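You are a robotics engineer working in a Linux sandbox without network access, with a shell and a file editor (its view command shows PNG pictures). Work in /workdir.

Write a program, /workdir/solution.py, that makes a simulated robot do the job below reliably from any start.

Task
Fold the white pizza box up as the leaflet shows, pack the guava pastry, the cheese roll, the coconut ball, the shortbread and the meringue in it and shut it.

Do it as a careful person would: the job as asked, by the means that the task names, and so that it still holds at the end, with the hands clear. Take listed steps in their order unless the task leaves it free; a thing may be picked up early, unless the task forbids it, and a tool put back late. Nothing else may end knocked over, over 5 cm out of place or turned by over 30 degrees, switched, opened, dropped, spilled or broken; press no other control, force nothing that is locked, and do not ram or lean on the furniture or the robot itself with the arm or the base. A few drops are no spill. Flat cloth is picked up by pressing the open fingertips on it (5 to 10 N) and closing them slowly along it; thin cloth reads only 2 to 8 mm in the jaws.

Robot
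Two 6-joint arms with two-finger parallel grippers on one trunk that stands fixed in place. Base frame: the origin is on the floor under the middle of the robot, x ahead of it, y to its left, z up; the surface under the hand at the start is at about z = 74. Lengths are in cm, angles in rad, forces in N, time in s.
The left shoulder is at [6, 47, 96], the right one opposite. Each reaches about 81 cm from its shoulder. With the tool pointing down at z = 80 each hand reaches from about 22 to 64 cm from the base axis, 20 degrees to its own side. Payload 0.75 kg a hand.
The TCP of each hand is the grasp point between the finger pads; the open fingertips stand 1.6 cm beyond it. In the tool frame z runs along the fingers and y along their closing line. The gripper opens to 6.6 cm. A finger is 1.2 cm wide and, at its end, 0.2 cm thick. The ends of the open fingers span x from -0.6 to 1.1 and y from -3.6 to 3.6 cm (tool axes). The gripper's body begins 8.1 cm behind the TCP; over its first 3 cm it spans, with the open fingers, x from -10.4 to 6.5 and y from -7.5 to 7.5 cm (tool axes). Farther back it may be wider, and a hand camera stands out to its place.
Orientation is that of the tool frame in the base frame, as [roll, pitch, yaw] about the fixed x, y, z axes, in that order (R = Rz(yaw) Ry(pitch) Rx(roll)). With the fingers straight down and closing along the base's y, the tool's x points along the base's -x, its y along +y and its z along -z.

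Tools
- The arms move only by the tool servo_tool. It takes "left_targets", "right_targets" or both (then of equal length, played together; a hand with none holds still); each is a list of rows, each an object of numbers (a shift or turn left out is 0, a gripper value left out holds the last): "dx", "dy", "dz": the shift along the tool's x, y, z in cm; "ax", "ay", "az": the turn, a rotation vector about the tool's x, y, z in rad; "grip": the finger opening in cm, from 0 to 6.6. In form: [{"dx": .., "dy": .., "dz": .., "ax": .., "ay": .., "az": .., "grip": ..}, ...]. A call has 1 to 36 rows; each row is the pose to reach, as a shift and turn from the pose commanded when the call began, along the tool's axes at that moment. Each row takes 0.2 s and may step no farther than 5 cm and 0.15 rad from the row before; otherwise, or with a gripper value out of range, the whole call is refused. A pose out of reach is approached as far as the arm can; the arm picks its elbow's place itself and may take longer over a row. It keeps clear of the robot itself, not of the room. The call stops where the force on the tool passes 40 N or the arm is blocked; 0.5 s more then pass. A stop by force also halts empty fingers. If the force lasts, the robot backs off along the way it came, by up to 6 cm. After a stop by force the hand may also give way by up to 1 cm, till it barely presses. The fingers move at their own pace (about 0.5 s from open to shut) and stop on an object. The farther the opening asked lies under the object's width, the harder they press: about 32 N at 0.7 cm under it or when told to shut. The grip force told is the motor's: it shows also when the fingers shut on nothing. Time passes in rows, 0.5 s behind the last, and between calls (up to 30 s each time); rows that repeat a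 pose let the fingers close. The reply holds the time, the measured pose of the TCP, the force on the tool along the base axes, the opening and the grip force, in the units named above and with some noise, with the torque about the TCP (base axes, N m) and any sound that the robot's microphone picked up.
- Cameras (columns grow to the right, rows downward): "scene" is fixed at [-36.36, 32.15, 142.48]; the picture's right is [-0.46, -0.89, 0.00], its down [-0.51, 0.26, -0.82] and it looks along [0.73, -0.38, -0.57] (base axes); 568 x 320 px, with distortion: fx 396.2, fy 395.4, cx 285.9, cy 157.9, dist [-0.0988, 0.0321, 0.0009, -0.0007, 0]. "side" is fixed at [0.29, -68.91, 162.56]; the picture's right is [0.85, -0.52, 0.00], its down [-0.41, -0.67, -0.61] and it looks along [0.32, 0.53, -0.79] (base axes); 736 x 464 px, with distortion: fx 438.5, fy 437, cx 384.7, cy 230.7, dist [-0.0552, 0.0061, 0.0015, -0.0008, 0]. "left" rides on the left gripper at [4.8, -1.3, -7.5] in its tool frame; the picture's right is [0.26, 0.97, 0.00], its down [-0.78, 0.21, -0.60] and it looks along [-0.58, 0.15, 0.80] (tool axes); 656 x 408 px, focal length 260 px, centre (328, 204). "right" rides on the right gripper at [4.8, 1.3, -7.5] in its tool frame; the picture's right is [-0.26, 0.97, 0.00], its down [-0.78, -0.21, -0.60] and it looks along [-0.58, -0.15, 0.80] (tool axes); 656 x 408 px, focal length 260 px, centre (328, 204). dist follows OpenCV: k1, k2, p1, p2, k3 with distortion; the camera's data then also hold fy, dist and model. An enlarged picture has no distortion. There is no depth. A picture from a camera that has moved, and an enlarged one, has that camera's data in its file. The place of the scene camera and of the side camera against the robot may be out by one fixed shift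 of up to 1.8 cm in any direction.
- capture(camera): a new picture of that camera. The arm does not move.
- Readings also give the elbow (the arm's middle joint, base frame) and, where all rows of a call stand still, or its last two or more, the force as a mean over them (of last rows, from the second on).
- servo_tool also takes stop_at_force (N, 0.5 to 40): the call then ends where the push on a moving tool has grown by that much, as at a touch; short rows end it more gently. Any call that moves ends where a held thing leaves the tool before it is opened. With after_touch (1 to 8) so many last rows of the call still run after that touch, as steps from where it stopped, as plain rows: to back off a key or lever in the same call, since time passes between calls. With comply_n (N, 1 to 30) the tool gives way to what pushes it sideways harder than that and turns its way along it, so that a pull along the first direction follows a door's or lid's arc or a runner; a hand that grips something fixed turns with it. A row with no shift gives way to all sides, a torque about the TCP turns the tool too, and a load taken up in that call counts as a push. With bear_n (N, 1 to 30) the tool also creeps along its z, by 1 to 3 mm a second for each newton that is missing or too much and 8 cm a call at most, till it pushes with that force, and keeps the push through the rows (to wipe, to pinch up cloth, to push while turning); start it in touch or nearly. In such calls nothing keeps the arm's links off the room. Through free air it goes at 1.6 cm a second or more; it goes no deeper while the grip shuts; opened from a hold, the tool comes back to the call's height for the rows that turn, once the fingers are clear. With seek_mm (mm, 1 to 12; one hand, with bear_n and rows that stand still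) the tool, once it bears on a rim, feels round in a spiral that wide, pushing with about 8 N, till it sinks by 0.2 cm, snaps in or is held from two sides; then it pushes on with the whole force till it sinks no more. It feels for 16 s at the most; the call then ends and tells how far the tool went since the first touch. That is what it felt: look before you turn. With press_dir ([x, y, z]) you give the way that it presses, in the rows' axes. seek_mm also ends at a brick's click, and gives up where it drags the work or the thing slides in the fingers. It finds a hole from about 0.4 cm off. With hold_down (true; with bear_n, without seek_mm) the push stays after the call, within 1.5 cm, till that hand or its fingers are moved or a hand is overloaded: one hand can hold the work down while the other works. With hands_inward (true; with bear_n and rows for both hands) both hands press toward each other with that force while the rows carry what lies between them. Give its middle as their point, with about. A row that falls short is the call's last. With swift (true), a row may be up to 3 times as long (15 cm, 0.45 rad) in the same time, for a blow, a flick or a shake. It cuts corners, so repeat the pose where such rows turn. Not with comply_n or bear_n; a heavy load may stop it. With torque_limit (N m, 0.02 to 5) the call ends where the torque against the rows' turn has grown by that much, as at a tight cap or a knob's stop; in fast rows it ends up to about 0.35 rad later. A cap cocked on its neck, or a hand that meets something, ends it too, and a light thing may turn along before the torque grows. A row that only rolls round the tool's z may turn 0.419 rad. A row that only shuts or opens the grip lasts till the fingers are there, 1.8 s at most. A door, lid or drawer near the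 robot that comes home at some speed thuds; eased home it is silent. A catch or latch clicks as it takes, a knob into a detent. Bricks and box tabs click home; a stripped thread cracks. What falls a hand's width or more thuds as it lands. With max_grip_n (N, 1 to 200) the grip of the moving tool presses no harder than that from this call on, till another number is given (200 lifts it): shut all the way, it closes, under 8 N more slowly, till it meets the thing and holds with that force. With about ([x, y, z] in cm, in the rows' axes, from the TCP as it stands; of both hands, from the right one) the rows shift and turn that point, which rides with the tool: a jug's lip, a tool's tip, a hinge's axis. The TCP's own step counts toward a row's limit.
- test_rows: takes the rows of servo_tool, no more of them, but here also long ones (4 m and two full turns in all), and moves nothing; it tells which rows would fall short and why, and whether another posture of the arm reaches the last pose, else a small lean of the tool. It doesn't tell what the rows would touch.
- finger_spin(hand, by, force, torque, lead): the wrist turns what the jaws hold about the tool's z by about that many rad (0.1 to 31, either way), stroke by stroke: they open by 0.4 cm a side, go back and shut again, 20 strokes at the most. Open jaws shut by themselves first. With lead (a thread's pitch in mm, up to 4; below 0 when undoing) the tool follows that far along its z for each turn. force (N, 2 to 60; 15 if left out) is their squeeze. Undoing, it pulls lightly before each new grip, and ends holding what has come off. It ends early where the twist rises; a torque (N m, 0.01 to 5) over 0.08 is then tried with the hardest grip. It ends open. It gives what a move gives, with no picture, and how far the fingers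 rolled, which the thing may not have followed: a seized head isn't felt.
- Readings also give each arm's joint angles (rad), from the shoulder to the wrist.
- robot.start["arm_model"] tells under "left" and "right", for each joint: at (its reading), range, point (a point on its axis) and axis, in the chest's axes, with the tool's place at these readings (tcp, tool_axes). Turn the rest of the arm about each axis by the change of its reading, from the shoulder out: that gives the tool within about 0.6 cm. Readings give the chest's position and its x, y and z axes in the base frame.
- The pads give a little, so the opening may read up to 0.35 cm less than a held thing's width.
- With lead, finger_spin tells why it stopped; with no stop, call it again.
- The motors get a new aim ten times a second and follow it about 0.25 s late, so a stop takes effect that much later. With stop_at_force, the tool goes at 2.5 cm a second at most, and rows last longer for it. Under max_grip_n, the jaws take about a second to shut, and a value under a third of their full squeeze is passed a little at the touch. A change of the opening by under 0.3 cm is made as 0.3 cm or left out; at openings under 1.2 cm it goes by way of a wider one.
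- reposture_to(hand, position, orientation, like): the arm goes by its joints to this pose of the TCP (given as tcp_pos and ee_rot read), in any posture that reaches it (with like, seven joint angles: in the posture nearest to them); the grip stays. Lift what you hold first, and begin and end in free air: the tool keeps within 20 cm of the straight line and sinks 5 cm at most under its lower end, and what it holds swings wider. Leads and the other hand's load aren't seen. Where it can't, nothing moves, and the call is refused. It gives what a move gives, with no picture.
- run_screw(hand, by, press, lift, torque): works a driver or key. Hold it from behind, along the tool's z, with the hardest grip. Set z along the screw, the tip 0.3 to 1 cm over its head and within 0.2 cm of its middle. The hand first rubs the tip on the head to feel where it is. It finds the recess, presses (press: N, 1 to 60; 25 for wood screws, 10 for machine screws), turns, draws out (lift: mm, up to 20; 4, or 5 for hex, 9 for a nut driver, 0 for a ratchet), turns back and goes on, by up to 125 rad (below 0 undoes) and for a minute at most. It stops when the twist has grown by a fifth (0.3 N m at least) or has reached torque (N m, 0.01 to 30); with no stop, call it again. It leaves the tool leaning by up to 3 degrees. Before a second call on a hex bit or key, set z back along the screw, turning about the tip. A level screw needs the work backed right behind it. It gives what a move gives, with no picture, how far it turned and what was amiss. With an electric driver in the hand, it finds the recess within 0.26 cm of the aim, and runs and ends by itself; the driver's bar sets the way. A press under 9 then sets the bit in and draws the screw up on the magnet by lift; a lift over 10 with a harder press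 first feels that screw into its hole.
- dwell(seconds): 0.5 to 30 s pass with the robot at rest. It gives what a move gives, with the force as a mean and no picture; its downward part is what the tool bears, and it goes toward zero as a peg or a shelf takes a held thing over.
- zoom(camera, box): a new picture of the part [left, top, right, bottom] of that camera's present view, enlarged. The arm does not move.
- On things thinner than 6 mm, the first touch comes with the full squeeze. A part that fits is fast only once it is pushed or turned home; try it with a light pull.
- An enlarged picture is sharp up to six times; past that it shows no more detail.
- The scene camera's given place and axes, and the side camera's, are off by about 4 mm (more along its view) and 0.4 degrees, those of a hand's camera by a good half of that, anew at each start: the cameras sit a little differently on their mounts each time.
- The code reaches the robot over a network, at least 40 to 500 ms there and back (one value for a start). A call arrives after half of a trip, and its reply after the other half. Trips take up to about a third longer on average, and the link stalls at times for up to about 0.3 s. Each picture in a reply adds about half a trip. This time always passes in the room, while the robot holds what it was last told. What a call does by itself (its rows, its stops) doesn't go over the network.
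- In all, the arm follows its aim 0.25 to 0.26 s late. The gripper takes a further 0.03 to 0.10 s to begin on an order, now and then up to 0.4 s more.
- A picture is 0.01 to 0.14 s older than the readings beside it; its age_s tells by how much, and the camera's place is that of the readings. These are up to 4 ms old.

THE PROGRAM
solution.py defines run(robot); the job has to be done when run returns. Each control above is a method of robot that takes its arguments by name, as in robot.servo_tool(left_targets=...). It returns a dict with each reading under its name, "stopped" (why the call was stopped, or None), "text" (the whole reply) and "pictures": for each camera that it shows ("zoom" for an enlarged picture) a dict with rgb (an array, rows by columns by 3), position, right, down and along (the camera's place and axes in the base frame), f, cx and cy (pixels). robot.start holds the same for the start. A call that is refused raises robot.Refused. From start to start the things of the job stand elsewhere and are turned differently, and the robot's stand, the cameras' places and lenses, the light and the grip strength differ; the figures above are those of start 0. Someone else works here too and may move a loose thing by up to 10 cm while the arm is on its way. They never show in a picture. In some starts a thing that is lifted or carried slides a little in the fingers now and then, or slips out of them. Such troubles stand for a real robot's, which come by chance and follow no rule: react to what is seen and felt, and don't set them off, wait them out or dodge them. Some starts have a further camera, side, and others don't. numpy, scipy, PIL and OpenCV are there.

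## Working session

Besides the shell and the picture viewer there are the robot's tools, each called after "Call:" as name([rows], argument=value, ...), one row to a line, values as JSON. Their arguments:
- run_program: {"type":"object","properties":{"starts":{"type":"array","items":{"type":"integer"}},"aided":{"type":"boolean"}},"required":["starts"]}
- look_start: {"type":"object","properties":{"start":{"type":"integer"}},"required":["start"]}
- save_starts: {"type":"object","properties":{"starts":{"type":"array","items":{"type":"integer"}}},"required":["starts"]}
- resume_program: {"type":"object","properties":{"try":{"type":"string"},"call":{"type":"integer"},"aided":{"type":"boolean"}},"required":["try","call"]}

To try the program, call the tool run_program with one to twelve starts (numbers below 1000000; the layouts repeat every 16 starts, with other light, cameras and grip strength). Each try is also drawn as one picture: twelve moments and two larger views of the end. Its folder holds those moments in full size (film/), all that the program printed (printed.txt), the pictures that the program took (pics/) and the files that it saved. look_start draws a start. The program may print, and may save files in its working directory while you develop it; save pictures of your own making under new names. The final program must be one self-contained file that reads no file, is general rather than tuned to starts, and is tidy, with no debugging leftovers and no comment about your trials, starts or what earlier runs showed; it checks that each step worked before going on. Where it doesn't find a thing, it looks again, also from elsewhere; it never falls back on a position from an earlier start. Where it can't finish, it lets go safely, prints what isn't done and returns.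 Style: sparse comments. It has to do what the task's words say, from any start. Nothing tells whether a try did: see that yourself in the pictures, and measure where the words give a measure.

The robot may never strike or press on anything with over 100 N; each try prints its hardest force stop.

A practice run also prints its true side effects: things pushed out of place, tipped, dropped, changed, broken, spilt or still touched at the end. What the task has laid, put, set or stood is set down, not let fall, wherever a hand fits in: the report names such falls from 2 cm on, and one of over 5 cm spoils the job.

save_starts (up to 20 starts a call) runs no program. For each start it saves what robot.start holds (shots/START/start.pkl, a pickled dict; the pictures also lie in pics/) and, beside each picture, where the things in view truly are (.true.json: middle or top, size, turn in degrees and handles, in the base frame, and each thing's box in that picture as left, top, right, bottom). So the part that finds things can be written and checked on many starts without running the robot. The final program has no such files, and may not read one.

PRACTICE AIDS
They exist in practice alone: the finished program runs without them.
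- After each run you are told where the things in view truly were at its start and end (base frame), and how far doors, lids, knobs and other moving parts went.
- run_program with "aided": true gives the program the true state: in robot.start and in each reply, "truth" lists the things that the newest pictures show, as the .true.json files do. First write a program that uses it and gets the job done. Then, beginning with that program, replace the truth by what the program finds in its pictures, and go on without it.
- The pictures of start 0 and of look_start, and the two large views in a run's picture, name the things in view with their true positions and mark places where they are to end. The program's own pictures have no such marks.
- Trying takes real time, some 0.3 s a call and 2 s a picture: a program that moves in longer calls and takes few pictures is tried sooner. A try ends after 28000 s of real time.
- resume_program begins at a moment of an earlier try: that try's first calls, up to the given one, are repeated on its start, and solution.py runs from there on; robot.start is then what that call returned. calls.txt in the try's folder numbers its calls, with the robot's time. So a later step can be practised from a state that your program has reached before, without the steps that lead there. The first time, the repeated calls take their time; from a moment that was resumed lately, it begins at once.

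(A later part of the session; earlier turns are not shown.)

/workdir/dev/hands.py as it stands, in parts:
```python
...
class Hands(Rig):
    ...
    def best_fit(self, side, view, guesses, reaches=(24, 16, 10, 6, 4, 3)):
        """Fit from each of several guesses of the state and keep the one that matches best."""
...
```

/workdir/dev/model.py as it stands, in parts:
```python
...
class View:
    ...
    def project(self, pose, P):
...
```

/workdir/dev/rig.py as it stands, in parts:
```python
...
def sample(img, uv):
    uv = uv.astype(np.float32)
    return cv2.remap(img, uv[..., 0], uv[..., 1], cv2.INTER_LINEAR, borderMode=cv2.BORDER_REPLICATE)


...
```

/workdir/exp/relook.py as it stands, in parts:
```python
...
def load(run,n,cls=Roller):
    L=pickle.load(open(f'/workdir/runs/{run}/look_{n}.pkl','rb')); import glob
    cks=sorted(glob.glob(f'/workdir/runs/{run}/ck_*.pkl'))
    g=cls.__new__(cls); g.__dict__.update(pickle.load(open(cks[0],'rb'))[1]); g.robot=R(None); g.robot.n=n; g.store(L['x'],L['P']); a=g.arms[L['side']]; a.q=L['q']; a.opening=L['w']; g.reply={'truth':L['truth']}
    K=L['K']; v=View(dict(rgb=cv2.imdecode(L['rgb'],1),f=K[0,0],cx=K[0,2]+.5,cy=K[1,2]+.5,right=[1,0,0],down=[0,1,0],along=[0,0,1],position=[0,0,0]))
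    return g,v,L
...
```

```bash
cd /workdir; python - <<'EOF'
import cv2,numpy as np
a=[cv2.imread(f'runs/037_start3/pics/{n}_right.png') for n in(311,313,315)]
a.append(cv2.imread('runs/037_start3/pics/281_left.png'))
cv2.imwrite('v.png',np.vstack([np.hstack(a[:2]),np.hstack(a[2:])]))
EOF
sed -n '/top/,$p' runs/037_start5/log.txt | grep -n "" | tail -70 | cut -c1-200 | head -52
```

```text
50:tilt      #129 t336 r (-0.3 18.5 2.7) (-0.2 14.2 0.3) e(-0.2 0.1 -0.1) F(3 8 15) w4.92/4 box(42.9 -28.3 3.0 0.0 0.0) inner=18 top=17 fear+=64 fear-=66 side+=67 side-=72 bear+=67
51:tilt      #130 t338 r (-0.3 17.4 3.9) (-0.1 14.2 0.3) e(-0.2 0.1 0.0) F(0 3 26) w4.79/4 box(42.9 -28.3 3.0 0.0 0.0) inner=38 top=17 fear+=64 fear-=66 side+=67 side-=72 bear+=67
52:up        #131 t343 r (-0.0 20.7 7.2) (-0.0 14.4 7.3) e(-0.0 0.0 -0.0) F(1 1 -3) w6.38/0 box(42.9 -28.3 3.0 0.1 0.0) inner=14 top=3 fear+=64 fear-=66 side+=67 side-=72 bear+=67
53:   ok r #133 n135 s0.99 u1 at(43.5 -29.3 1.8) off(0.6 -1.0 -1.2) top=16!3 inner=1!14 bear+=67
54:press     #134 t348 r (-0.2 19.5 0.1) (-0.2 13.1 0.2) e(-0.2 -0.3 -0.1) F(0 6 30) w6.37/0 box(42.9 -28.3 3.0 0.0 0.0) inner=14 top=3 fear-=66 fear+=64 side+=67 side-=72
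55:close     #135 t350 r (-0.2 19.4 0.1) (-0.1 13.2 0.2) e(-0.1 -0.1 -0.1) F(1 8 31) w6.21/4 box(42.9 -28.3 3.0 0.0 0.0) inner=14 top=3 fear-=66 fear+=64 side+=67 side-=72
56:tilt      #136 t352 r (-0.3 18.3 2.5) (-0.2 13.4 0.3) e(-0.2 0.1 -0.1) F(4 9 14) w5.42/6 box(43.0 -28.4 3.0 0.1 0.0) inner=37 top=15 fear-=66 fear+=64 side-=72 side+=67 bear+=67
57:tilt      #137 t356 r (-0.3 16.7 3.7) (-0.2 13.6 0.3) e(-0.2 0.3 -0.1) F(4 8 23) w4.62/5 box(43.0 -28.5 3.0 0.1 0.0) inner=69 top=12 fear-=66 fear+=64 side+=67 side-=72 bear+=67
58:up        #138 t360 r (-0.1 19.9 7.3) (-0.1 13.4 7.3) e(-0.1 -0.0 -0.0) F(1 -1 -5) w6.42/0 box(42.7 -28.7 2.0 0.1 0.0) inner=32 top=5 fear+=64 fear-=66 side+=67 side-=72 bear+=67
59:   ok r #140 n129 s0.88 u1 at(43.3 -29.7 0.9) off(0.6 -1.0 -1.1) top=33!5 inner=2!32 bear+=67 bear-=63
60:sweep 1.9 133 #141 t370 r (-0.0 13.2 1.2) (-0.0 12.4 0.3) e(-0.0 -0.1 -0.2) F(1 2 20) w1.25/0 box(42.7 -28.7 2.0 0.1 0.0) inner=145 top=10 fear+=76 fear-=78 side+=68 side-=72 bear+=66
61:up        #142 t375 r (0.0 19.3 7.3) (0.0 12.7 7.3) e(0.0 0.1 0.0) F(1 -0 -4) w6.59/0 box(42.7 -28.9 2.0 0.1 0.0) inner=78 top=6 fear+=65 fear-=66 side+=68 side-=71 bear+=66
62:   ok r #144 n163 s0.91 u1 at(43.3 -29.9 0.8) off(0.6 -1.0 -1.2) top=74!6 inner=3!78 bear+=67 side-=72 fear-=63 bear-=63
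63:   ok r #146 n165 s0.99 u2 at(43.2 -29.9 1.0) off(0.5 -1.0 -1.0) top=75!6 inner=4!78 bear+=67 side-=71 fear-=63 bear-=62
64:press     #147 t384 r (-0.3 15.5 0.1) (-0.3 8.9 0.2) e(-0.3 -0.1 -0.1) F(-2 3 29) w6.57/0 box(42.6 -31.0 2.0 0.1 0.0) top=4 inner=60 fear-=66 fear+=65 side+=68 side-=71 bear+=66
65:close     #148 t386 r (-0.2 13.9 0.0) (-0.2 8.9 0.2) e(-0.2 -0.7 -0.1) F(-2 3 36) w4.94/2 box(42.6 -31.0 2.0 0.1 0.0) top=5 inner=69 fear+=65 fear-=66 side+=68 side-=71 bear+=66
66:up        #149 t388 r (-0.2 15.5 10.0) (-0.1 8.9 10.0) e(-0.1 -0.0 -0.3) F(-1 -0 -3) w6.59/0 box(42.7 -31.2 2.0 0.1 0.0) inner=71 top=5 fear+=65 fear-=66 side+=68 side-=71 bear+=66 bear-=63
67:   NO r #151 n86 s0.35 u0 at(43.1 -29.6 1.3) off(0.4 1.6 -0.7) front=2 top=75!5 inner=4!71 fear+=67 bear+=67 fear-=63 bear-=62
68:   ok r #151 n161 s0.91 u3 at(43.1 -32.2 0.9) off(0.4 -1.0 -1.1) front=2 top=67!5 inner=5!71 fear+=65 bear+=67 fear-=63 bear-=62
69:press     #152 t397 r (-0.2 16.3 0.2) (-0.1 9.7 0.3) e(-0.1 0.2 -0.0) F(-0 3 28) w6.59/0 box(42.7 -34.6 2.0 0.1 0.0) fear+=65 fear-=66 side+=68 side-=71 bear+=66
70:close     #153 t398 r (-0.2 16.3 0.2) (-0.1 10.0 0.2) e(-0.2 0.6 -0.0) F(1 8 27) w6.33/4 box(42.7 -34.6 2.0 0.0 0.0) fear+=65 fear-=66 side+=68 side-=71 bear+=66
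71:tilt      #154 t401 r (-0.2 13.5 1.7) (-0.2 10.2 0.3) e(-0.2 -0.9 -0.6) F(3 3 10) w3.59/0 box(42.7 -34.6 3.0 0.0 0.0) top=3 inner=25 fear+=64 fear-=66 side+=68 side-=71 bear+=66
72:up        #155 t404 r (-0.0 16.4 7.4) (-0.0 9.8 7.4) e(-0.0 -0.2 0.1) F(-1 -1 -3) w6.59/0 box(42.7 -35.1 2.0 0.1 0.0) inner=25 top=3 fear+=64 fear-=66 side+=68 side-=71 bear+=66 bear-=63
73:   NO r #157 n97 s0.48 u1 at(43.0 -33.2 1.2) off(0.3 1.9 -0.8) front=12!-0 top=71!3 inner=6!25 fear+=100!64 bear+=67 side-=71 fear-=63 bear-=62
74:   NO r #157 n156 s0.56 u6 at(43.0 -35.3 1.0) off(0.3 -0.2 -1.0) front=2 top=50!3 inner=3!25 fear+=72!64 bear+=67 side-=71 fear-=63 bear-=62
75:   NO r #157 n51 s0.02 u0 at(53.4 -29.6 -21.9) off(10.7 5.5 -23.9) front=2 top=66!3 inner=4!25 fear+=65 bear+=67 side-=71 fear-=63 bear-=62
76:   ok r #159 n539 s0.84 u1 at(43.1 -36.2 1.3) off(0.4 -1.1 -0.7) front=4!-0 top=73!3 inner=30!25 fear+=64 bear+=65 side-=72 fear-=63 bear-=63
77:   ok r #161 n161 s0.97 u1 at(43.0 -36.1 1.4) off(0.3 -1.0 -0.6) front=3!-0 top=74!3 inner=31!25 bear+=65
78:press     #162 t430 r (0.1 15.1 0.2) (0.1 8.5 0.3) e(0.1 -0.0 0.1) F(-3 -1 26) w6.59/0 box(42.7 -35.0 2.0 0.1 0.0) inner=22 fear+=64 fear-=66 side+=68 side-=71 bear+=66
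79:close     #163 t431 r (0.1 14.8 0.2) (0.1 9.3 0.2) e(0.1 0.5 -0.0) F(-2 4 26) w5.55/6 box(42.7 -35.1 2.0 0.0 0.0) inner=25 fear+=64 fear-=66 side+=68 side-=71 bear+=66
80:tilt      #164 t434 r (0.0 12.0 1.4) (0.0 9.4 0.3) e(0.0 -1.0 -0.6) F(3 2 11) w2.75/0 box(42.7 -35.0 2.0 0.0 0.0) top=3 inner=25 fear+=64 fear-=66 side+=68 side-=71 bear+=66
81:up        #165 t437 r (-0.1 15.7 9.9) (-0.1 9.1 9.9) e(-0.1 -0.2 -0.4) F(-1 -1 -3) w6.59/0 box(42.6 -35.5 2.0 0.1 0.0) inner=25 top=3 fear+=64 fear-=66 side-=71 side+=68 bear+=66 bear-=63
82:   ok r #167 n173 s0.87 u0 at(43.0 -36.5 0.6) off(0.4 -1.0 -1.4) front=11!-0 top=76!3 inner=31!25 fear+=65 bear+=65 fear-=63
83:press     #168 t444 r (0.1 14.9 0.2) (0.1 8.3 0.3) e(0.1 0.0 0.0) F(-3 1 28) w6.59/0 box(42.6 -35.5 2.0 0.1 0.0) inner=25 fear+=64 fear-=66 side+=68 side-=71 bear+=66
84:close     #169 t445 r (0.1 14.8 0.2) (0.1 9.0 0.2) e(0.1 0.6 -0.0) F(1 7 26) w5.81/4 box(42.6 -35.5 2.0 0.0 0.0) inner=25 fear+=64 fear-=66 side+=68 side-=71 bear+=66
85:tilt      #170 t448 r (-0.1 12.1 1.5) (-0.1 9.2 0.3) e(-0.1 -0.9 -0.5) F(3 2 10) w3.14/0 box(42.6 -35.4 2.0 0.0 0.0) top=3 inner=25 fear+=64 fear-=66 side+=68 side-=71 bear+=66
86:up        #171 t451 r (0.0 15.5 10.3) (-0.0 8.9 10.3) e(-0.0 -0.1 0.0) F(0 -1 -3) w6.59/0 box(42.6 -35.8 2.0 0.1 0.0) inner=25 top=3 fear+=64 fear-=66 side+=68 side-=71 bear+=66 bear-=63
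87:   ok r #173 n158 s0.89 u0 at(42.9 -36.8 1.1) off(0.3 -1.0 -0.9) front=10!-0 top=77!3 inner=31!25 fear+=64 bear+=65 fear-=63
88:press     #174 t458 r (0.0 14.8 0.2) (0.0 8.2 0.3) e(0.0 -0.1 0.0) F(-6 -0 26) w6.57/0 box(42.6 -35.8 2.0 0.1 0.0) inner=25 fear+=64 fear-=66 side+=68 side-=71 bear+=66
89:close     #175 t459 r (0.0 14.8 0.2) (0.0 8.9 0.2) e(0.0 0.5 -0.0) F(-1 4 26) w5.93/8 box(42.6 -35.8 2.0 0.0 0.0) inner=25 fear+=64 fear-=66 side+=68 side-=71 bear+=66
90:tilt      #176 t462 r (-0.1 12.3 1.7) (-0.1 9.0 0.3) e(-0.1 -0.8 -0.5) F(6 3 10) w3.53/0 box(42.5 -35.7 2.0 0.0 0.0) top=3 inner=25 fear+=64 fear-=66 side+=68 side-=71 bear+=66
91:up        #177 t465 r (0.0 15.5 10.1) (-0.0 8.9 10.1) e(0.0 0.0 -0.2) F(0 -1 -3) w6.59/0 box(42.5 -36.1 2.0 0.1 0.0) inner=25 top=3 fear+=64 fear-=66 side+=68 side-=71 bear+=66 bear-=63
92:   ok r #179 n170 s0.89 u0 at(42.8 -37.1 1.2) off(0.3 -1.0 -0.8) front=9!-0 top=79!3 inner=31!25 fear+=64 bear+=65 fear-=63
93:press     #180 t472 r (-0.2 15.0 0.2) (-0.1 8.5 0.3) e(-0.2 0.1 0.0) F(-4 2 24) w6.59/0 box(42.5 -36.1 2.0 0.1 0.0) inner=25 fear-=66 fear+=64 side-=71 side+=68 bear+=66
94:close     #181 t474 r (-0.1 14.9 0.2) (-0.1 9.2 0.3) e(-0.1 0.7 0.0) F(-2 6 23) w5.64/6 box(42.5 -36.1 2.0 0.0 0.0) inner=25 fear-=66 fear+=64 side+=68 side-=71 bear+=66
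95:tilt      #182 t476 r (-0.2 12.3 1.6) (-0.2 9.3 0.3) e(-0.2 -0.9 -0.5) F(6 3 9) w3.21/0 box(42.5 -36.0 2.0 0.0 0.0) top=3 inner=25 fear-=66 fear+=64 side+=68 side-=71 bear+=66
96:up        #183 t479 r (-0.1 15.8 10.5) (-0.0 9.2 10.5) e(-0.1 -0.0 0.2) F(1 -0 -3) w6.59/0 box(42.5 -36.2 3.0 0.1 0.0) inner=25 top=3 fear+=64 fear-=66 side+=68 side-=71 bear+=66 bear-=63
97:   ok r #185 n162 s0.97 u0 at(42.8 -37.2 1.4) off(0.3 -1.0 -1.6) front=8!-0 top=69!3 inner=31!25 fear+=64 bear+=65 fear-=63
98:press     #186 t486 r (0.0 14.9 0.2) (0.0 8.3 0.3) e(0.0 -0.1 0.0) F(-2 1 29) w6.57/0 box(42.5 -36.2 3.0 0.1 0.0) inner=25 fear+=64 fear-=66 side+=68 side-=71 bear+=66
99:close     #187 t488 r (0.0 14.8 0.2) (0.0 9.0 0.2) e(0.0 0.4 0.0) F(-3 5 28) w5.83/7 box(42.5 -36.2 3.0 0.0 0.0) inner=25 fear+=64 fear-=66 side+=68 side-=71 bear+=66
100:tilt      #188 t490 r (-0.2 12.0 1.5) (-0.2 9.2 0.3) e(-0.2 -0.9 -0.6) F(2 3 11) w3.08/0 box(42.5 -36.1 3.0 0.0 0.0) top=3 inner=25 fear+=64 fear-=66 side+=68 side-=71 bear+=66
101:up        #189 t493 r (0.1 15.4 7.0) (0.1 8.8 7.0) e(0.1 -0.2 -0.3) F(-1 -0 -5) w6.57/0 box(42.5 -36.6 3.0 0.1 0.0) inner=25 top=3 fear+=64 fear-=66 side+=68 side-=71 bear+=66 bear-=63
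```

View /workdir/v.png

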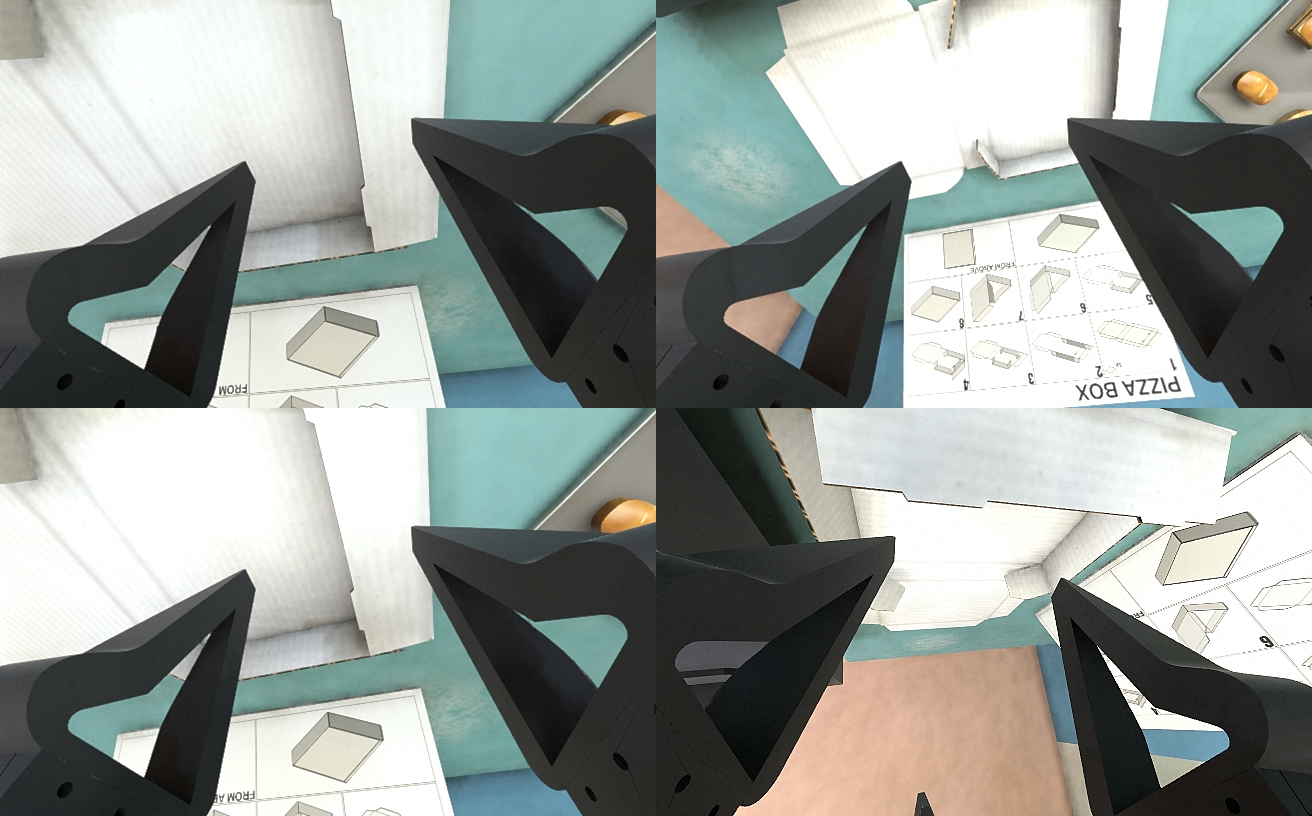

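```bash
cd /workdir
cat exp/relook.py; grep -n "ok r" runs/037_start3/log.txt | sed -n 1,6p | cut -c1-120; grep -n "press" runs/037_start3/log.txt | cut -c1-150 | sed -n 7,14p
```

```text
import sys; sys.path[:0]=['/workdir/dev']
import dbg,util,time,pickle
from tracing import *
from roll import *
dbg.LOG=sys.stdout
class R:
    def __init__(s,st): s.start=st; s.n=0
def load(run,n,cls=Roller):
    L=pickle.load(open(f'/workdir/runs/{run}/look_{n}.pkl','rb')); import glob
    cks=sorted(glob.glob(f'/workdir/runs/{run}/ck_*.pkl'))
    g=cls.__new__(cls); g.__dict__.update(pickle.load(open(cks[0],'rb'))[1]); g.robot=R(None); g.robot.n=n; g.store(L['x'],L['P']); a=g.arms[L['side']]; a.q=L['q']; a.opening=L['w']; g.reply={'truth':L['truth']}
    K=L['K']; v=View(dict(rgb=cv2.imdecode(L['rgb'],1),f=K[0,0],cx=K[0,2]+.5,cy=K[1,2]+.5,right=[1,0,0],down=[0,1,0],along=[0,0,1],position=[0,0,0]))
    return g,v,L
if __name__=='__main__':
    import os; os.chdir('/tmp')
    for n in sys.argv[2:]:
        g,v,L=load(sys.argv[1],int(n),traced(Roller)); t=time.time()
        g.best_fit(L['side'],v,L['guesses']); print(round(time.time()-t,1),g.seen[1]['missing'])
    cv2.imwrite('/workdir/v.png',draw(v,g.seen[1]['pose'],g.seen[1]['folds'],2)[...,::-1])
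2:   ok r #2 n272 s0.97 u4 at(33.9 -26.3 10.8) off(-0.4 -1.0 -3.2) 
3:   ok r #4 n208 s0.97 u2 at(33.8 -26.0 13.3) off(-0.5 -0.7 -0.7) 
5:   ok r #6 n235 s1.00 u1 at(33.9 -26.0 13.2) off(-0.4 -0.7 -0.8) 
7:   ok r #8 n100 s0.87 u1 at(34.1 -26.1 12.8) off(-0.2 -0.8 -1.2) 
9:   ok r #10 n403 s0.98 u4 at(34.4 -26.2 12.4) off(0.1 -0.9 -1.6) 
11:   ok r #12 n92 s0.92 u1 at(34.4 -26.2 12.4) off(0.1 -0.9 -1.6) 
60:press     #77 t182 r (-16.7 -0.0 -0.0) (-10.1 -0.0 0.2) e(-0.2 -0.0 -0.1) F(-0 -1 30) w6.59/0 box(40.2 -23.7 -5.0 0.0 0.0) side+=82
66:press     #86 t198 r (-16.5 -0.2 -0.0) (-9.9 -0.2 0.2) e(-0.0 -0.2 -0.1) F(0 -2 25) w6.59/0 box(40.9 -23.9 -6.0 0.0 0.0) side+=82
71:press     #93 t212 r (-16.5 -0.2 -0.0) (-9.9 -0.2 0.2) e(-0.1 -0.2 -0.1) F(-1 -0 29) w6.59/0 box(41.0 -24.0 -7.0 0.0 0.0) side+=82
77:press     #101 t228 r (-16.3 -0.2 0.1) (-9.8 -0.2 0.2) e(-0.0 -0.2 -0.1) F(-5 -0 30) w6.51/0 box(41.1 -23.9 -7.0 0.0 0.0) side-=7 side+=82
102:press     #138 t328 r (0.0 20.0 -0.1) (0.0 13.5 0.2) e(0.0 -0.2 -0.1) F(-6 -9 25) w6.56/0 box(42.1 -24.0 -4.0 0.0 0.0) fear+=62 fear-=67 side+=66 
109:press     #147 t348 r (-0.1 20.0 -0.1) (-0.0 13.5 0.2) e(-0.0 -0.1 -0.1) F(-4 -5 27) w6.59/0 box(42.1 -24.1 -4.0 0.1 0.0) fear+=62 fear-=66 side+=
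116:press     #156 t369 r (-0.2 20.1 -0.1) (-0.2 13.5 0.2) e(-0.2 -0.1 -0.1) F(-5 -7 25) w6.56/0 box(42.0 -24.3 -5.0 0.1 0.0) fear+=62 fear-=66 side+=
123:press     #165 t389 r (0.0 20.1 -0.0) (0.0 13.5 0.2) e(0.0 -0.0 -0.0) F(2 2 24) w6.56/0 box(42.0 -24.4 -5.0 0.1 0.0) top=6 fear+=62 fear-=66 side+
```

```bash
cd /workdir; sed -n 57,135p runs/037_start3/log.txt | cut -c1-175 | grep -v "^press" | head -70; python - <<'EOF'
import sys,os; sys.path[:0]=['/workdir/dev','/workdir/exp']
from relook import *
os.chdir('/tmp')
out=[]
for run,n in(('037_start3',10),('037_start8',10)):
    g,v,L=load(run,n); g.best_fit('right',v,L['guesses']); f=g.seen[1]
    X,Y=np.meshgrid(np.arange(-12,12,.02),np.arange(21,7,-.02))
    uv=v.project(f['pose'],np.dstack([X,Y,0*X+.28])); im=sample(v.rgb,uv)
    for y in(19.72,20.02,15.14,14.45): im[int((21-y)/.02),::6]=(255,0,0)
    for x in(4.34,7.96,-4.34,-7.96): im[::6,int((x+12)/.02)]=(255,0,0)
    out.append(im)
cv2.imwrite('/workdir/v.png',np.vstack(out)[...,::-1])
EOF
```

```text
tilt      #73 t174 r (-12.5 -0.3 1.1) (-11.1 -0.3 0.3) e(0.4 -0.3 -0.7) F(-1 1 12) w1.59/0 box(39.4 -23.6 -2.0 0.0 0.0) side+=82
up        #74 t177 r (-17.1 0.0 7.4) (-10.5 0.1 7.4) e(-0.1 0.0 0.1) F(1 -1 -5) w6.59/0 box(40.2 -23.7 -5.0 0.0 0.0) side+=82
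   ok r #76 n132 s0.95 u1 at(40.4 -24.8 -5.9) off(0.2 -1.1 -0.9) fear+=-5 bear+=-5 side-=1
close     #79 t185 r (-16.1 0.0 0.0) (-10.3 0.0 0.2) e(-0.0 0.0 -0.0) F(-2 2 21) w5.86/10 box(40.0 -23.7 -5.0 0.0 0.0) side+=82
tilt      #80 t188 r (-14.7 -0.0 1.3) (-10.3 0.0 0.3) e(0.6 -0.0 -0.2) F(-1 0 20) w4.51/0 box(40.0 -23.7 -5.0 0.0 0.0) side+=82
tilt      #81 t190 r (-12.5 -0.2 1.3) (-10.8 -0.2 0.3) e(0.4 -0.2 -0.7) F(-1 1 15) w2.02/0 box(39.5 -23.8 -5.0 0.0 0.0) side+=82
up        #83 t193 r (-15.4 0.1 8.8) (-9.1 0.1 6.6) e(0.3 0.1 -0.0) F(0 0 -4) w6.59/0 box(40.9 -23.9 -6.0 0.0 0.0) side+=82
   ok r #85 n138 s0.95 u1 at(41.1 -24.9 -7.3) off(0.2 -1.0 -1.3) fear+=-5 bear+=-5 side-=1
close     #88 t201 r (-16.1 -0.3 -0.0) (-10.0 -0.3 0.2) e(-0.0 -0.3 -0.1) F(-4 1 27) w6.05/13 box(40.7 -23.8 -6.0 0.0 0.0) side+=82
tilt      #89 t204 r (-13.8 -0.3 1.1) (-10.4 -0.3 0.3) e(0.8 -0.3 -0.4) F(1 1 16) w3.48/0 box(40.4 -23.9 -6.0 0.0 0.0) side+=82
up        #90 t207 r (-16.6 -0.1 7.3) (-10.0 -0.1 7.3) e(-0.0 -0.1 0.0) F(0 -1 -4) w6.59/0 box(41.0 -24.0 -7.0 0.0 0.0) side+=82
   ok r #92 n142 s0.95 u0 at(41.3 -25.1 -8.2) off(0.3 -1.1 -1.2) fear+=-5 bear+=-5 side-=1
close     #95 t215 r (-16.1 -0.1 -0.0) (-10.0 -0.1 0.2) e(0.0 -0.1 -0.1) F(-2 1 25) w6.05/14 box(40.9 -23.9 -7.0 0.0 0.0) side+=82
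tilt      #96 t218 r (-15.8 -0.2 1.7) (-10.0 -0.2 0.2) e(0.0 -0.2 -0.1) F(-6 -3 28) w5.91/13 box(40.9 -23.9 -7.0 0.0 0.0) side-=22 side+=82
tilt      #97 t220 r (-13.4 -0.4 2.0) (-10.4 -0.3 0.3) e(0.6 -0.3 -0.7) F(-1 1 13) w3.43/0 box(40.5 -24.0 -7.0 0.0 0.0) side-=7 side+=82
up        #98 t223 r (-16.7 0.0 7.3) (-10.1 -0.0 7.3) e(-0.0 -0.0 -0.0) F(0 0 -4) w6.59/0 box(41.1 -23.9 -7.0 0.0 0.0) side-=7 side+=82
   ok r #100 n142 s0.95 u1 at(41.3 -25.1 -8.3) off(0.2 -1.2 -1.3) fear+=-5 bear+=-5 side-=8
close     #102 t230 r (-15.9 -0.2 0.1) (-9.8 -0.2 0.2) e(-0.0 -0.2 -0.1) F(-10 -6 30) w6.10/6 box(41.1 -23.9 -7.0 0.0 0.0) side-=8 side+=82
tilt      #103 t232 r (-15.1 -0.2 2.6) (-9.9 -0.2 0.3) e(-0.1 -0.2 -0.1) F(-9 -5 25) w5.64/9 box(41.1 -23.9 -7.0 0.0 0.0) side-=40 side+=82
tilt      #104 t234 r (-13.4 -0.2 4.1) (-10.2 -0.2 0.3) e(-0.3 -0.2 -0.0) F(-8 -4 27) w4.97/3 box(41.1 -23.9 -7.0 0.0 0.0) side-=67 side+=82
up        #105 t238 r (-16.4 0.1 7.2) (-10.0 0.1 7.2) e(0.1 0.1 -0.1) F(1 -0 -4) w6.45/0 box(41.2 -23.9 -7.0 0.0 0.0) side-=31 side+=82
   ok r #107 n127 s0.94 u5 at(41.4 -25.0 -8.5) off(0.2 -1.1 -1.5) fear+=-5 bear+=-5 side-=33
sweep 2.2 133 #108 t248 r (-10.1 -0.3 1.4) (-9.1 -0.2 0.2) e(-0.2 -0.3 -0.2) F(-5 -0 22) w1.54/0 box(41.2 -23.9 -7.0 0.0 0.0) side-=134 side+=82 bear+=-23
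up        #109 t251 r (-15.6 0.1 7.2) (-9.0 0.0 7.1) e(-0.0 0.1 -0.1) F(-0 -0 -4) w6.59/0 box(41.6 -23.8 -7.0 0.0 0.0) side-=71 side+=82
   ok r #111 n150 s0.88 u3 at(41.9 -24.8 -8.0) off(0.3 -1.0 -1.0) fear+=-5 bear+=-5 side-=70
sweep 4.2 147 #112 t262 r (-8.7 -0.2 2.2) (-7.0 -0.1 0.3) e(0.0 0.0 0.0) F(1 1 2) w2.51/6 box(41.6 -23.7 -7.0 0.1 0.0) side-=143 fear-=-21 bear-=-21 side+=82 fear+=-23 stopped
up        #113 t266 r (-13.5 -0.0 7.3) (-6.9 -0.0 7.4) e(0.0 -0.0 0.1) F(1 2 -5) w6.56/0 box(42.0 -23.8 -7.0 0.0 0.0) side-=81 fear-=-21 bear-=-21 side+=82
   ok r #115 n138 s0.92 u0 at(42.2 -24.9 -7.9) off(0.2 -1.1 -0.9) fear+=-5 bear+=-5 side-=80 fear-=-5!-21 bear-=-5!-21
   ok r #117 n72 s0.76 u0 at(42.2 -25.0 -8.0) off(0.2 -1.2 -1.0) side+=82 fear+=-5!-23 bear+=-5!-23 fear-=-5 bear-=-5
ear       #118 t281 r (8.1 7.9 0.4) (9.5 6.1 0.2) e(-0.3 0.4 -0.1) F(-2 2 15) w2.24/0 box(42.2 -23.9 -4.0 0.0 0.0) fear+=120 side+=68 bear+=-12 side-=80
   ok r #120 n123 s0.84 u2 at(42.5 -25.7 -6.1) off(0.1 -1.2 -2.1) side+=69 fear+=63 bear+=-6!-12 fear-=-5!-21 bear-=-5
   ok r #122 n88 s0.97 u1 at(42.6 -25.6 -6.3) off(0.2 -1.1 -2.3) bear+=-12 fear-=-5 bear-=-5
ear       #123 t294 r (9.4 -6.3 0.1) (8.1 -8.0 0.3) e(-0.3 -0.6 -0.2) F(-10 -5 20) w2.16/0 box(42.2 -25.0 -6.0 0.0 0.0) bear+=127 side+=65 fear+=62 side-=80
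   ok r #125 n91 s0.96 u1 at(43.0 -25.5 -6.6) off(0.4 -1.2 -1.6) side+=68 bear+=65 fear-=-5 bear-=-5!-21
   ok r #127 n141 s0.97 u1 at(42.8 -25.5 -6.2) off(0.2 -1.2 -1.2) side-=79 fear-=-5!-21 bear-=-5!-21
ear       #128 t306 r (-9.4 -6.4 0.2) (-8.0 -8.2 0.5) e(0.4 -0.7 -0.0) F(-1 -6 21) w2.27/0 box(42.5 -24.6 -3.0 0.0 0.0) bear-=122 side-=75 fear-=-18 bear+=66 side+=66
   ok r #130 n251 s0.90 u5 at(42.4 -24.9 -5.1) off(0.2 -1.1 -1.1) side+=67 side-=74 fear-=-5!-16 bear-=63
   ok r #132 n184 s0.84 u0 at(42.4 -25.0 -5.2) off(0.2 -1.2 -1.2) fear+=63 fear-=-5!-16
ear       #133 t318 r (-8.2 7.6 0.5) (-9.5 5.9 0.3) e(0.2 0.1 -0.0) F(4 7 13) w2.24/0 box(42.5 -23.6 -5.0 0.0 0.0) fear-=129 side-=71 bear-=63 fear+=62 side+=66
   ok r #135 n295 s0.80 u1 at(42.2 -25.2 -5.6) off(0.1 -1.2 -1.6) side-=70 fear-=64
   ok r #137 n131 s1.00 u0 at(42.2 -25.2 -5.7) off(0.1 -1.2 -1.7) 
close     #140 t331 r (-0.0 19.8 -0.1) (0.0 13.6 0.2) e(-0.0 0.0 -0.1) F(-5 -2 26) w6.18/13 box(42.2 -23.9 -4.0 0.1 0.0) fear+=62 fear-=67 side+=66 side-=71 bear+=66
tilt      #141 t333 r (-0.1 19.5 1.7) (-0.0 13.6 0.2) e(-0.0 -0.0 -0.1) F(3 10 19) w6.08/10 box(42.2 -24.0 -4.0 0.1 0.0) inner=10 top=11 fear+=62 fear-=67 side+=66 side-=71 be
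tilt      #142 t335 r (-0.1 17.0 2.1) (-0.1 13.6 0.3) e(-0.1 -0.8 -0.6) F(-1 3 16) w3.86/0 box(42.2 -23.9 -4.0 0.1 0.0) fear+=62 fear-=67 side+=66 side-=71
tilt      #143 t338 r (-0.1 14.5 1.1) (-0.1 13.7 0.3) e(-0.1 -0.6 -1.0) F(2 4 18) w1.19/0 box(42.2 -23.8 -4.0 0.1 0.0) fear+=62 fear-=66 side+=66 side-=71 bear+=66
up        #144 t343 r (0.0 20.0 6.7) (0.0 13.4 6.7) e(0.0 -0.3 -0.6) F(1 -0 -4) w6.59/0 box(42.1 -24.1 -4.0 0.1 0.0) fear+=62 fear-=66 side+=66 side-=71 bear+=66
   ok r #146 n123 s1.00 u1 at(42.3 -25.2 -5.8) off(0.2 -1.1 -1.8) top=1
close     #149 t351 r (-0.2 19.7 -0.1) (-0.1 13.6 0.2) e(-0.1 -0.0 -0.1) F(-7 -3 25) w6.10/13 box(42.1 -24.1 -4.0 0.1 0.0) fear+=62 fear-=66 side+=66 side-=71 bear+=66
tilt      #150 t354 r (-0.2 19.4 1.6) (-0.1 13.6 0.2) e(-0.2 -0.0 -0.1) F(3 9 16) w5.99/10 box(42.1 -24.1 -4.0 0.1 0.0) inner=9 top=11 fear+=62 fear-=66 side+=66 side-=71 bear
tilt      #151 t356 r (-0.2 17.1 2.2) (-0.1 13.6 0.3) e(-0.2 -0.7 -0.6) F(1 3 16) w3.89/0 box(42.1 -24.1 -4.0 0.1 0.0) fear+=62 fear-=66 side+=66 side-=71
tilt      #152 t358 r (-0.2 14.6 1.2) (-0.2 13.7 0.2) e(-0.2 -0.6 -1.0) F(2 4 18) w1.27/0 box(42.1 -24.0 -4.0 0.0 0.0) fear+=62 fear-=66 side+=66 side-=71 bear+=66
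up        #153 t363 r (0.0 20.2 7.1) (0.0 13.7 7.1) e(0.0 -0.0 -0.2) F(3 3 -4) w6.56/0 box(42.0 -24.3 -5.0 0.1 0.0) fear+=62 fear-=66 side+=66 side-=71 bear+=66
   ok r #155 n124 s1.00 u2 at(42.2 -25.4 -6.0) off(0.2 -1.1 -1.0) top=1 bear+=66 bear-=63
close     #158 t372 r (-0.3 19.7 -0.1) (-0.2 13.7 0.2) e(-0.2 0.0 -0.1) F(-7 -3 25) w5.97/11 box(42.1 -24.2 -4.0 0.0 0.0) fear+=62 fear-=66 side+=66 side-=71
tilt      #159 t374 r (-0.3 19.5 1.6) (-0.2 13.8 0.2) e(-0.3 0.1 -0.1) F(3 9 16) w5.89/11 box(42.1 -24.2 -4.0 0.0 0.0) inner=9 top=12 fear+=62 fear-=66 side+=66 side-=71 bear+
tilt      #160 t376 r (-0.4 18.8 3.1) (-0.3 13.8 0.3) e(-0.3 0.1 -0.1) F(2 7 16) w5.72/6 box(42.1 -24.3 -4.0 0.0 0.0) inner=14 top=24 fear+=62 fear-=66 side+=66 side-=71 bear+
tilt      #161 t379 r (-0.3 15.8 2.4) (-0.2 13.8 0.3) e(-0.3 -0.7 -1.0) F(1 3 18) w2.94/0 box(42.1 -24.2 -4.0 0.0 0.0) top=6 fear+=62 fear-=66 side+=66 side-=71 bear+=66
up        #162 t384 r (-0.1 20.3 7.2) (-0.1 13.7 7.2) e(-0.1 -0.1 -0.1) F(0 1 -4) w6.59/0 box(42.0 -24.4 -5.0 0.1 0.0) top=6 fear+=62 fear-=66 side+=66 side-=71 bear+=66
   ok r #164 n119 s1.00 u3 at(42.1 -25.5 -6.0) off(0.1 -1.1 -1.0) top=6 bear+=66 bear-=63
close     #167 t392 r (-0.1 19.5 -0.0) (-0.0 13.5 0.2) e(-0.0 0.0 -0.1) F(-5 -1 24) w5.97/11 box(42.0 -24.5 -4.0 0.0 0.0) top=6 fear+=62 fear-=66 side+=66 side-=71 bear+=66
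tilt      #168 t395 r (-0.2 19.0 1.5) (-0.1 13.7 0.3) e(-0.1 0.0 -0.1) F(5 10 14) w5.45/8 box(42.0 -24.7 -4.0 0.1 0.0) inner=7 top=17 fear+=62 fear-=66 side+=66 side-=71 bear+
tilt      #169 t397 r (-0.2 18.2 2.8) (-0.1 13.8 0.3) e(-0.2 0.1 -0.1) F(3 10 14) w5.02/5 box(41.9 -25.0 -4.0 0.1 0.0) inner=13 top=26 fear+=62 fear-=66 side+=66 side-=71 bear
tilt      #170 t400 r (-0.3 17.2 4.0) (-0.2 13.9 0.3) e(-0.2 0.2 0.0) F(0 7 23) w4.97/4 box(41.9 -25.0 -4.0 0.1 0.0) inner=16 top=41 fear+=62 fear-=66 side+=66 side-=71 bear+=
up        #171 t404 r (0.1 20.4 7.2) (0.1 14.0 7.2) e(0.1 0.0 -0.1) F(2 -0 -3) w6.45/0 box(41.9 -25.1 -4.0 0.1 0.0) top=16 fear+=62 fear-=66 side+=66 side-=71 bear+=66
   ok r #173 n124 s0.98 u1 at(42.0 -26.3 -5.7) off(0.1 -1.2 -1.7) top=17 bear+=66 side-=70 fear-=64 bear-=63
close     #175 t411 r (-0.1 19.4 0.0) (-0.1 13.2 0.2) e(-0.1 -0.0 -0.1) F(3 10 25) w6.16/5 box(41.9 -25.1 -4.0 0.1 0.0) top=16 fear+=62 fear-=66 side+=66 side-=71
tilt      #176 t414 r (-0.2 18.4 2.5) (-0.2 13.3 0.3) e(-0.2 0.0 -0.1) F(4 9 15) w5.64/5 box(41.9 -25.2 -4.0 0.0 0.0) inner=12 top=38 fear+=62 fear-=66 side+=66 side-=71 bear+
tilt      #177 t417 r (-0.3 16.7 3.9) (-0.2 13.4 0.3) e(-0.3 0.3 -0.1) F(2 7 20) w4.83/6 box(41.9 -25.6 -4.0 0.1 0.0) inner=15 top=60 fear+=62 fear-=66 side+=66 side-=71 bear+
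up        #178 t422 r (-0.1 19.9 7.2) (-0.1 13.4 7.2) e(-0.1 0.1 -0.1) F(1 1 -4) w6.45/0 box(41.8 -26.4 -4.0 0.1 0.0) inner=3 top=27 fear+=62 fear-=66 side+=66 side-=71 bear+=
   ok r #180 n120 s0.93 u1 at(41.9 -27.5 -5.3) off(0.1 -1.1 -1.3) top=29 inner=0!3 bear+=66 side-=70 fear-=64 bear-=63
```

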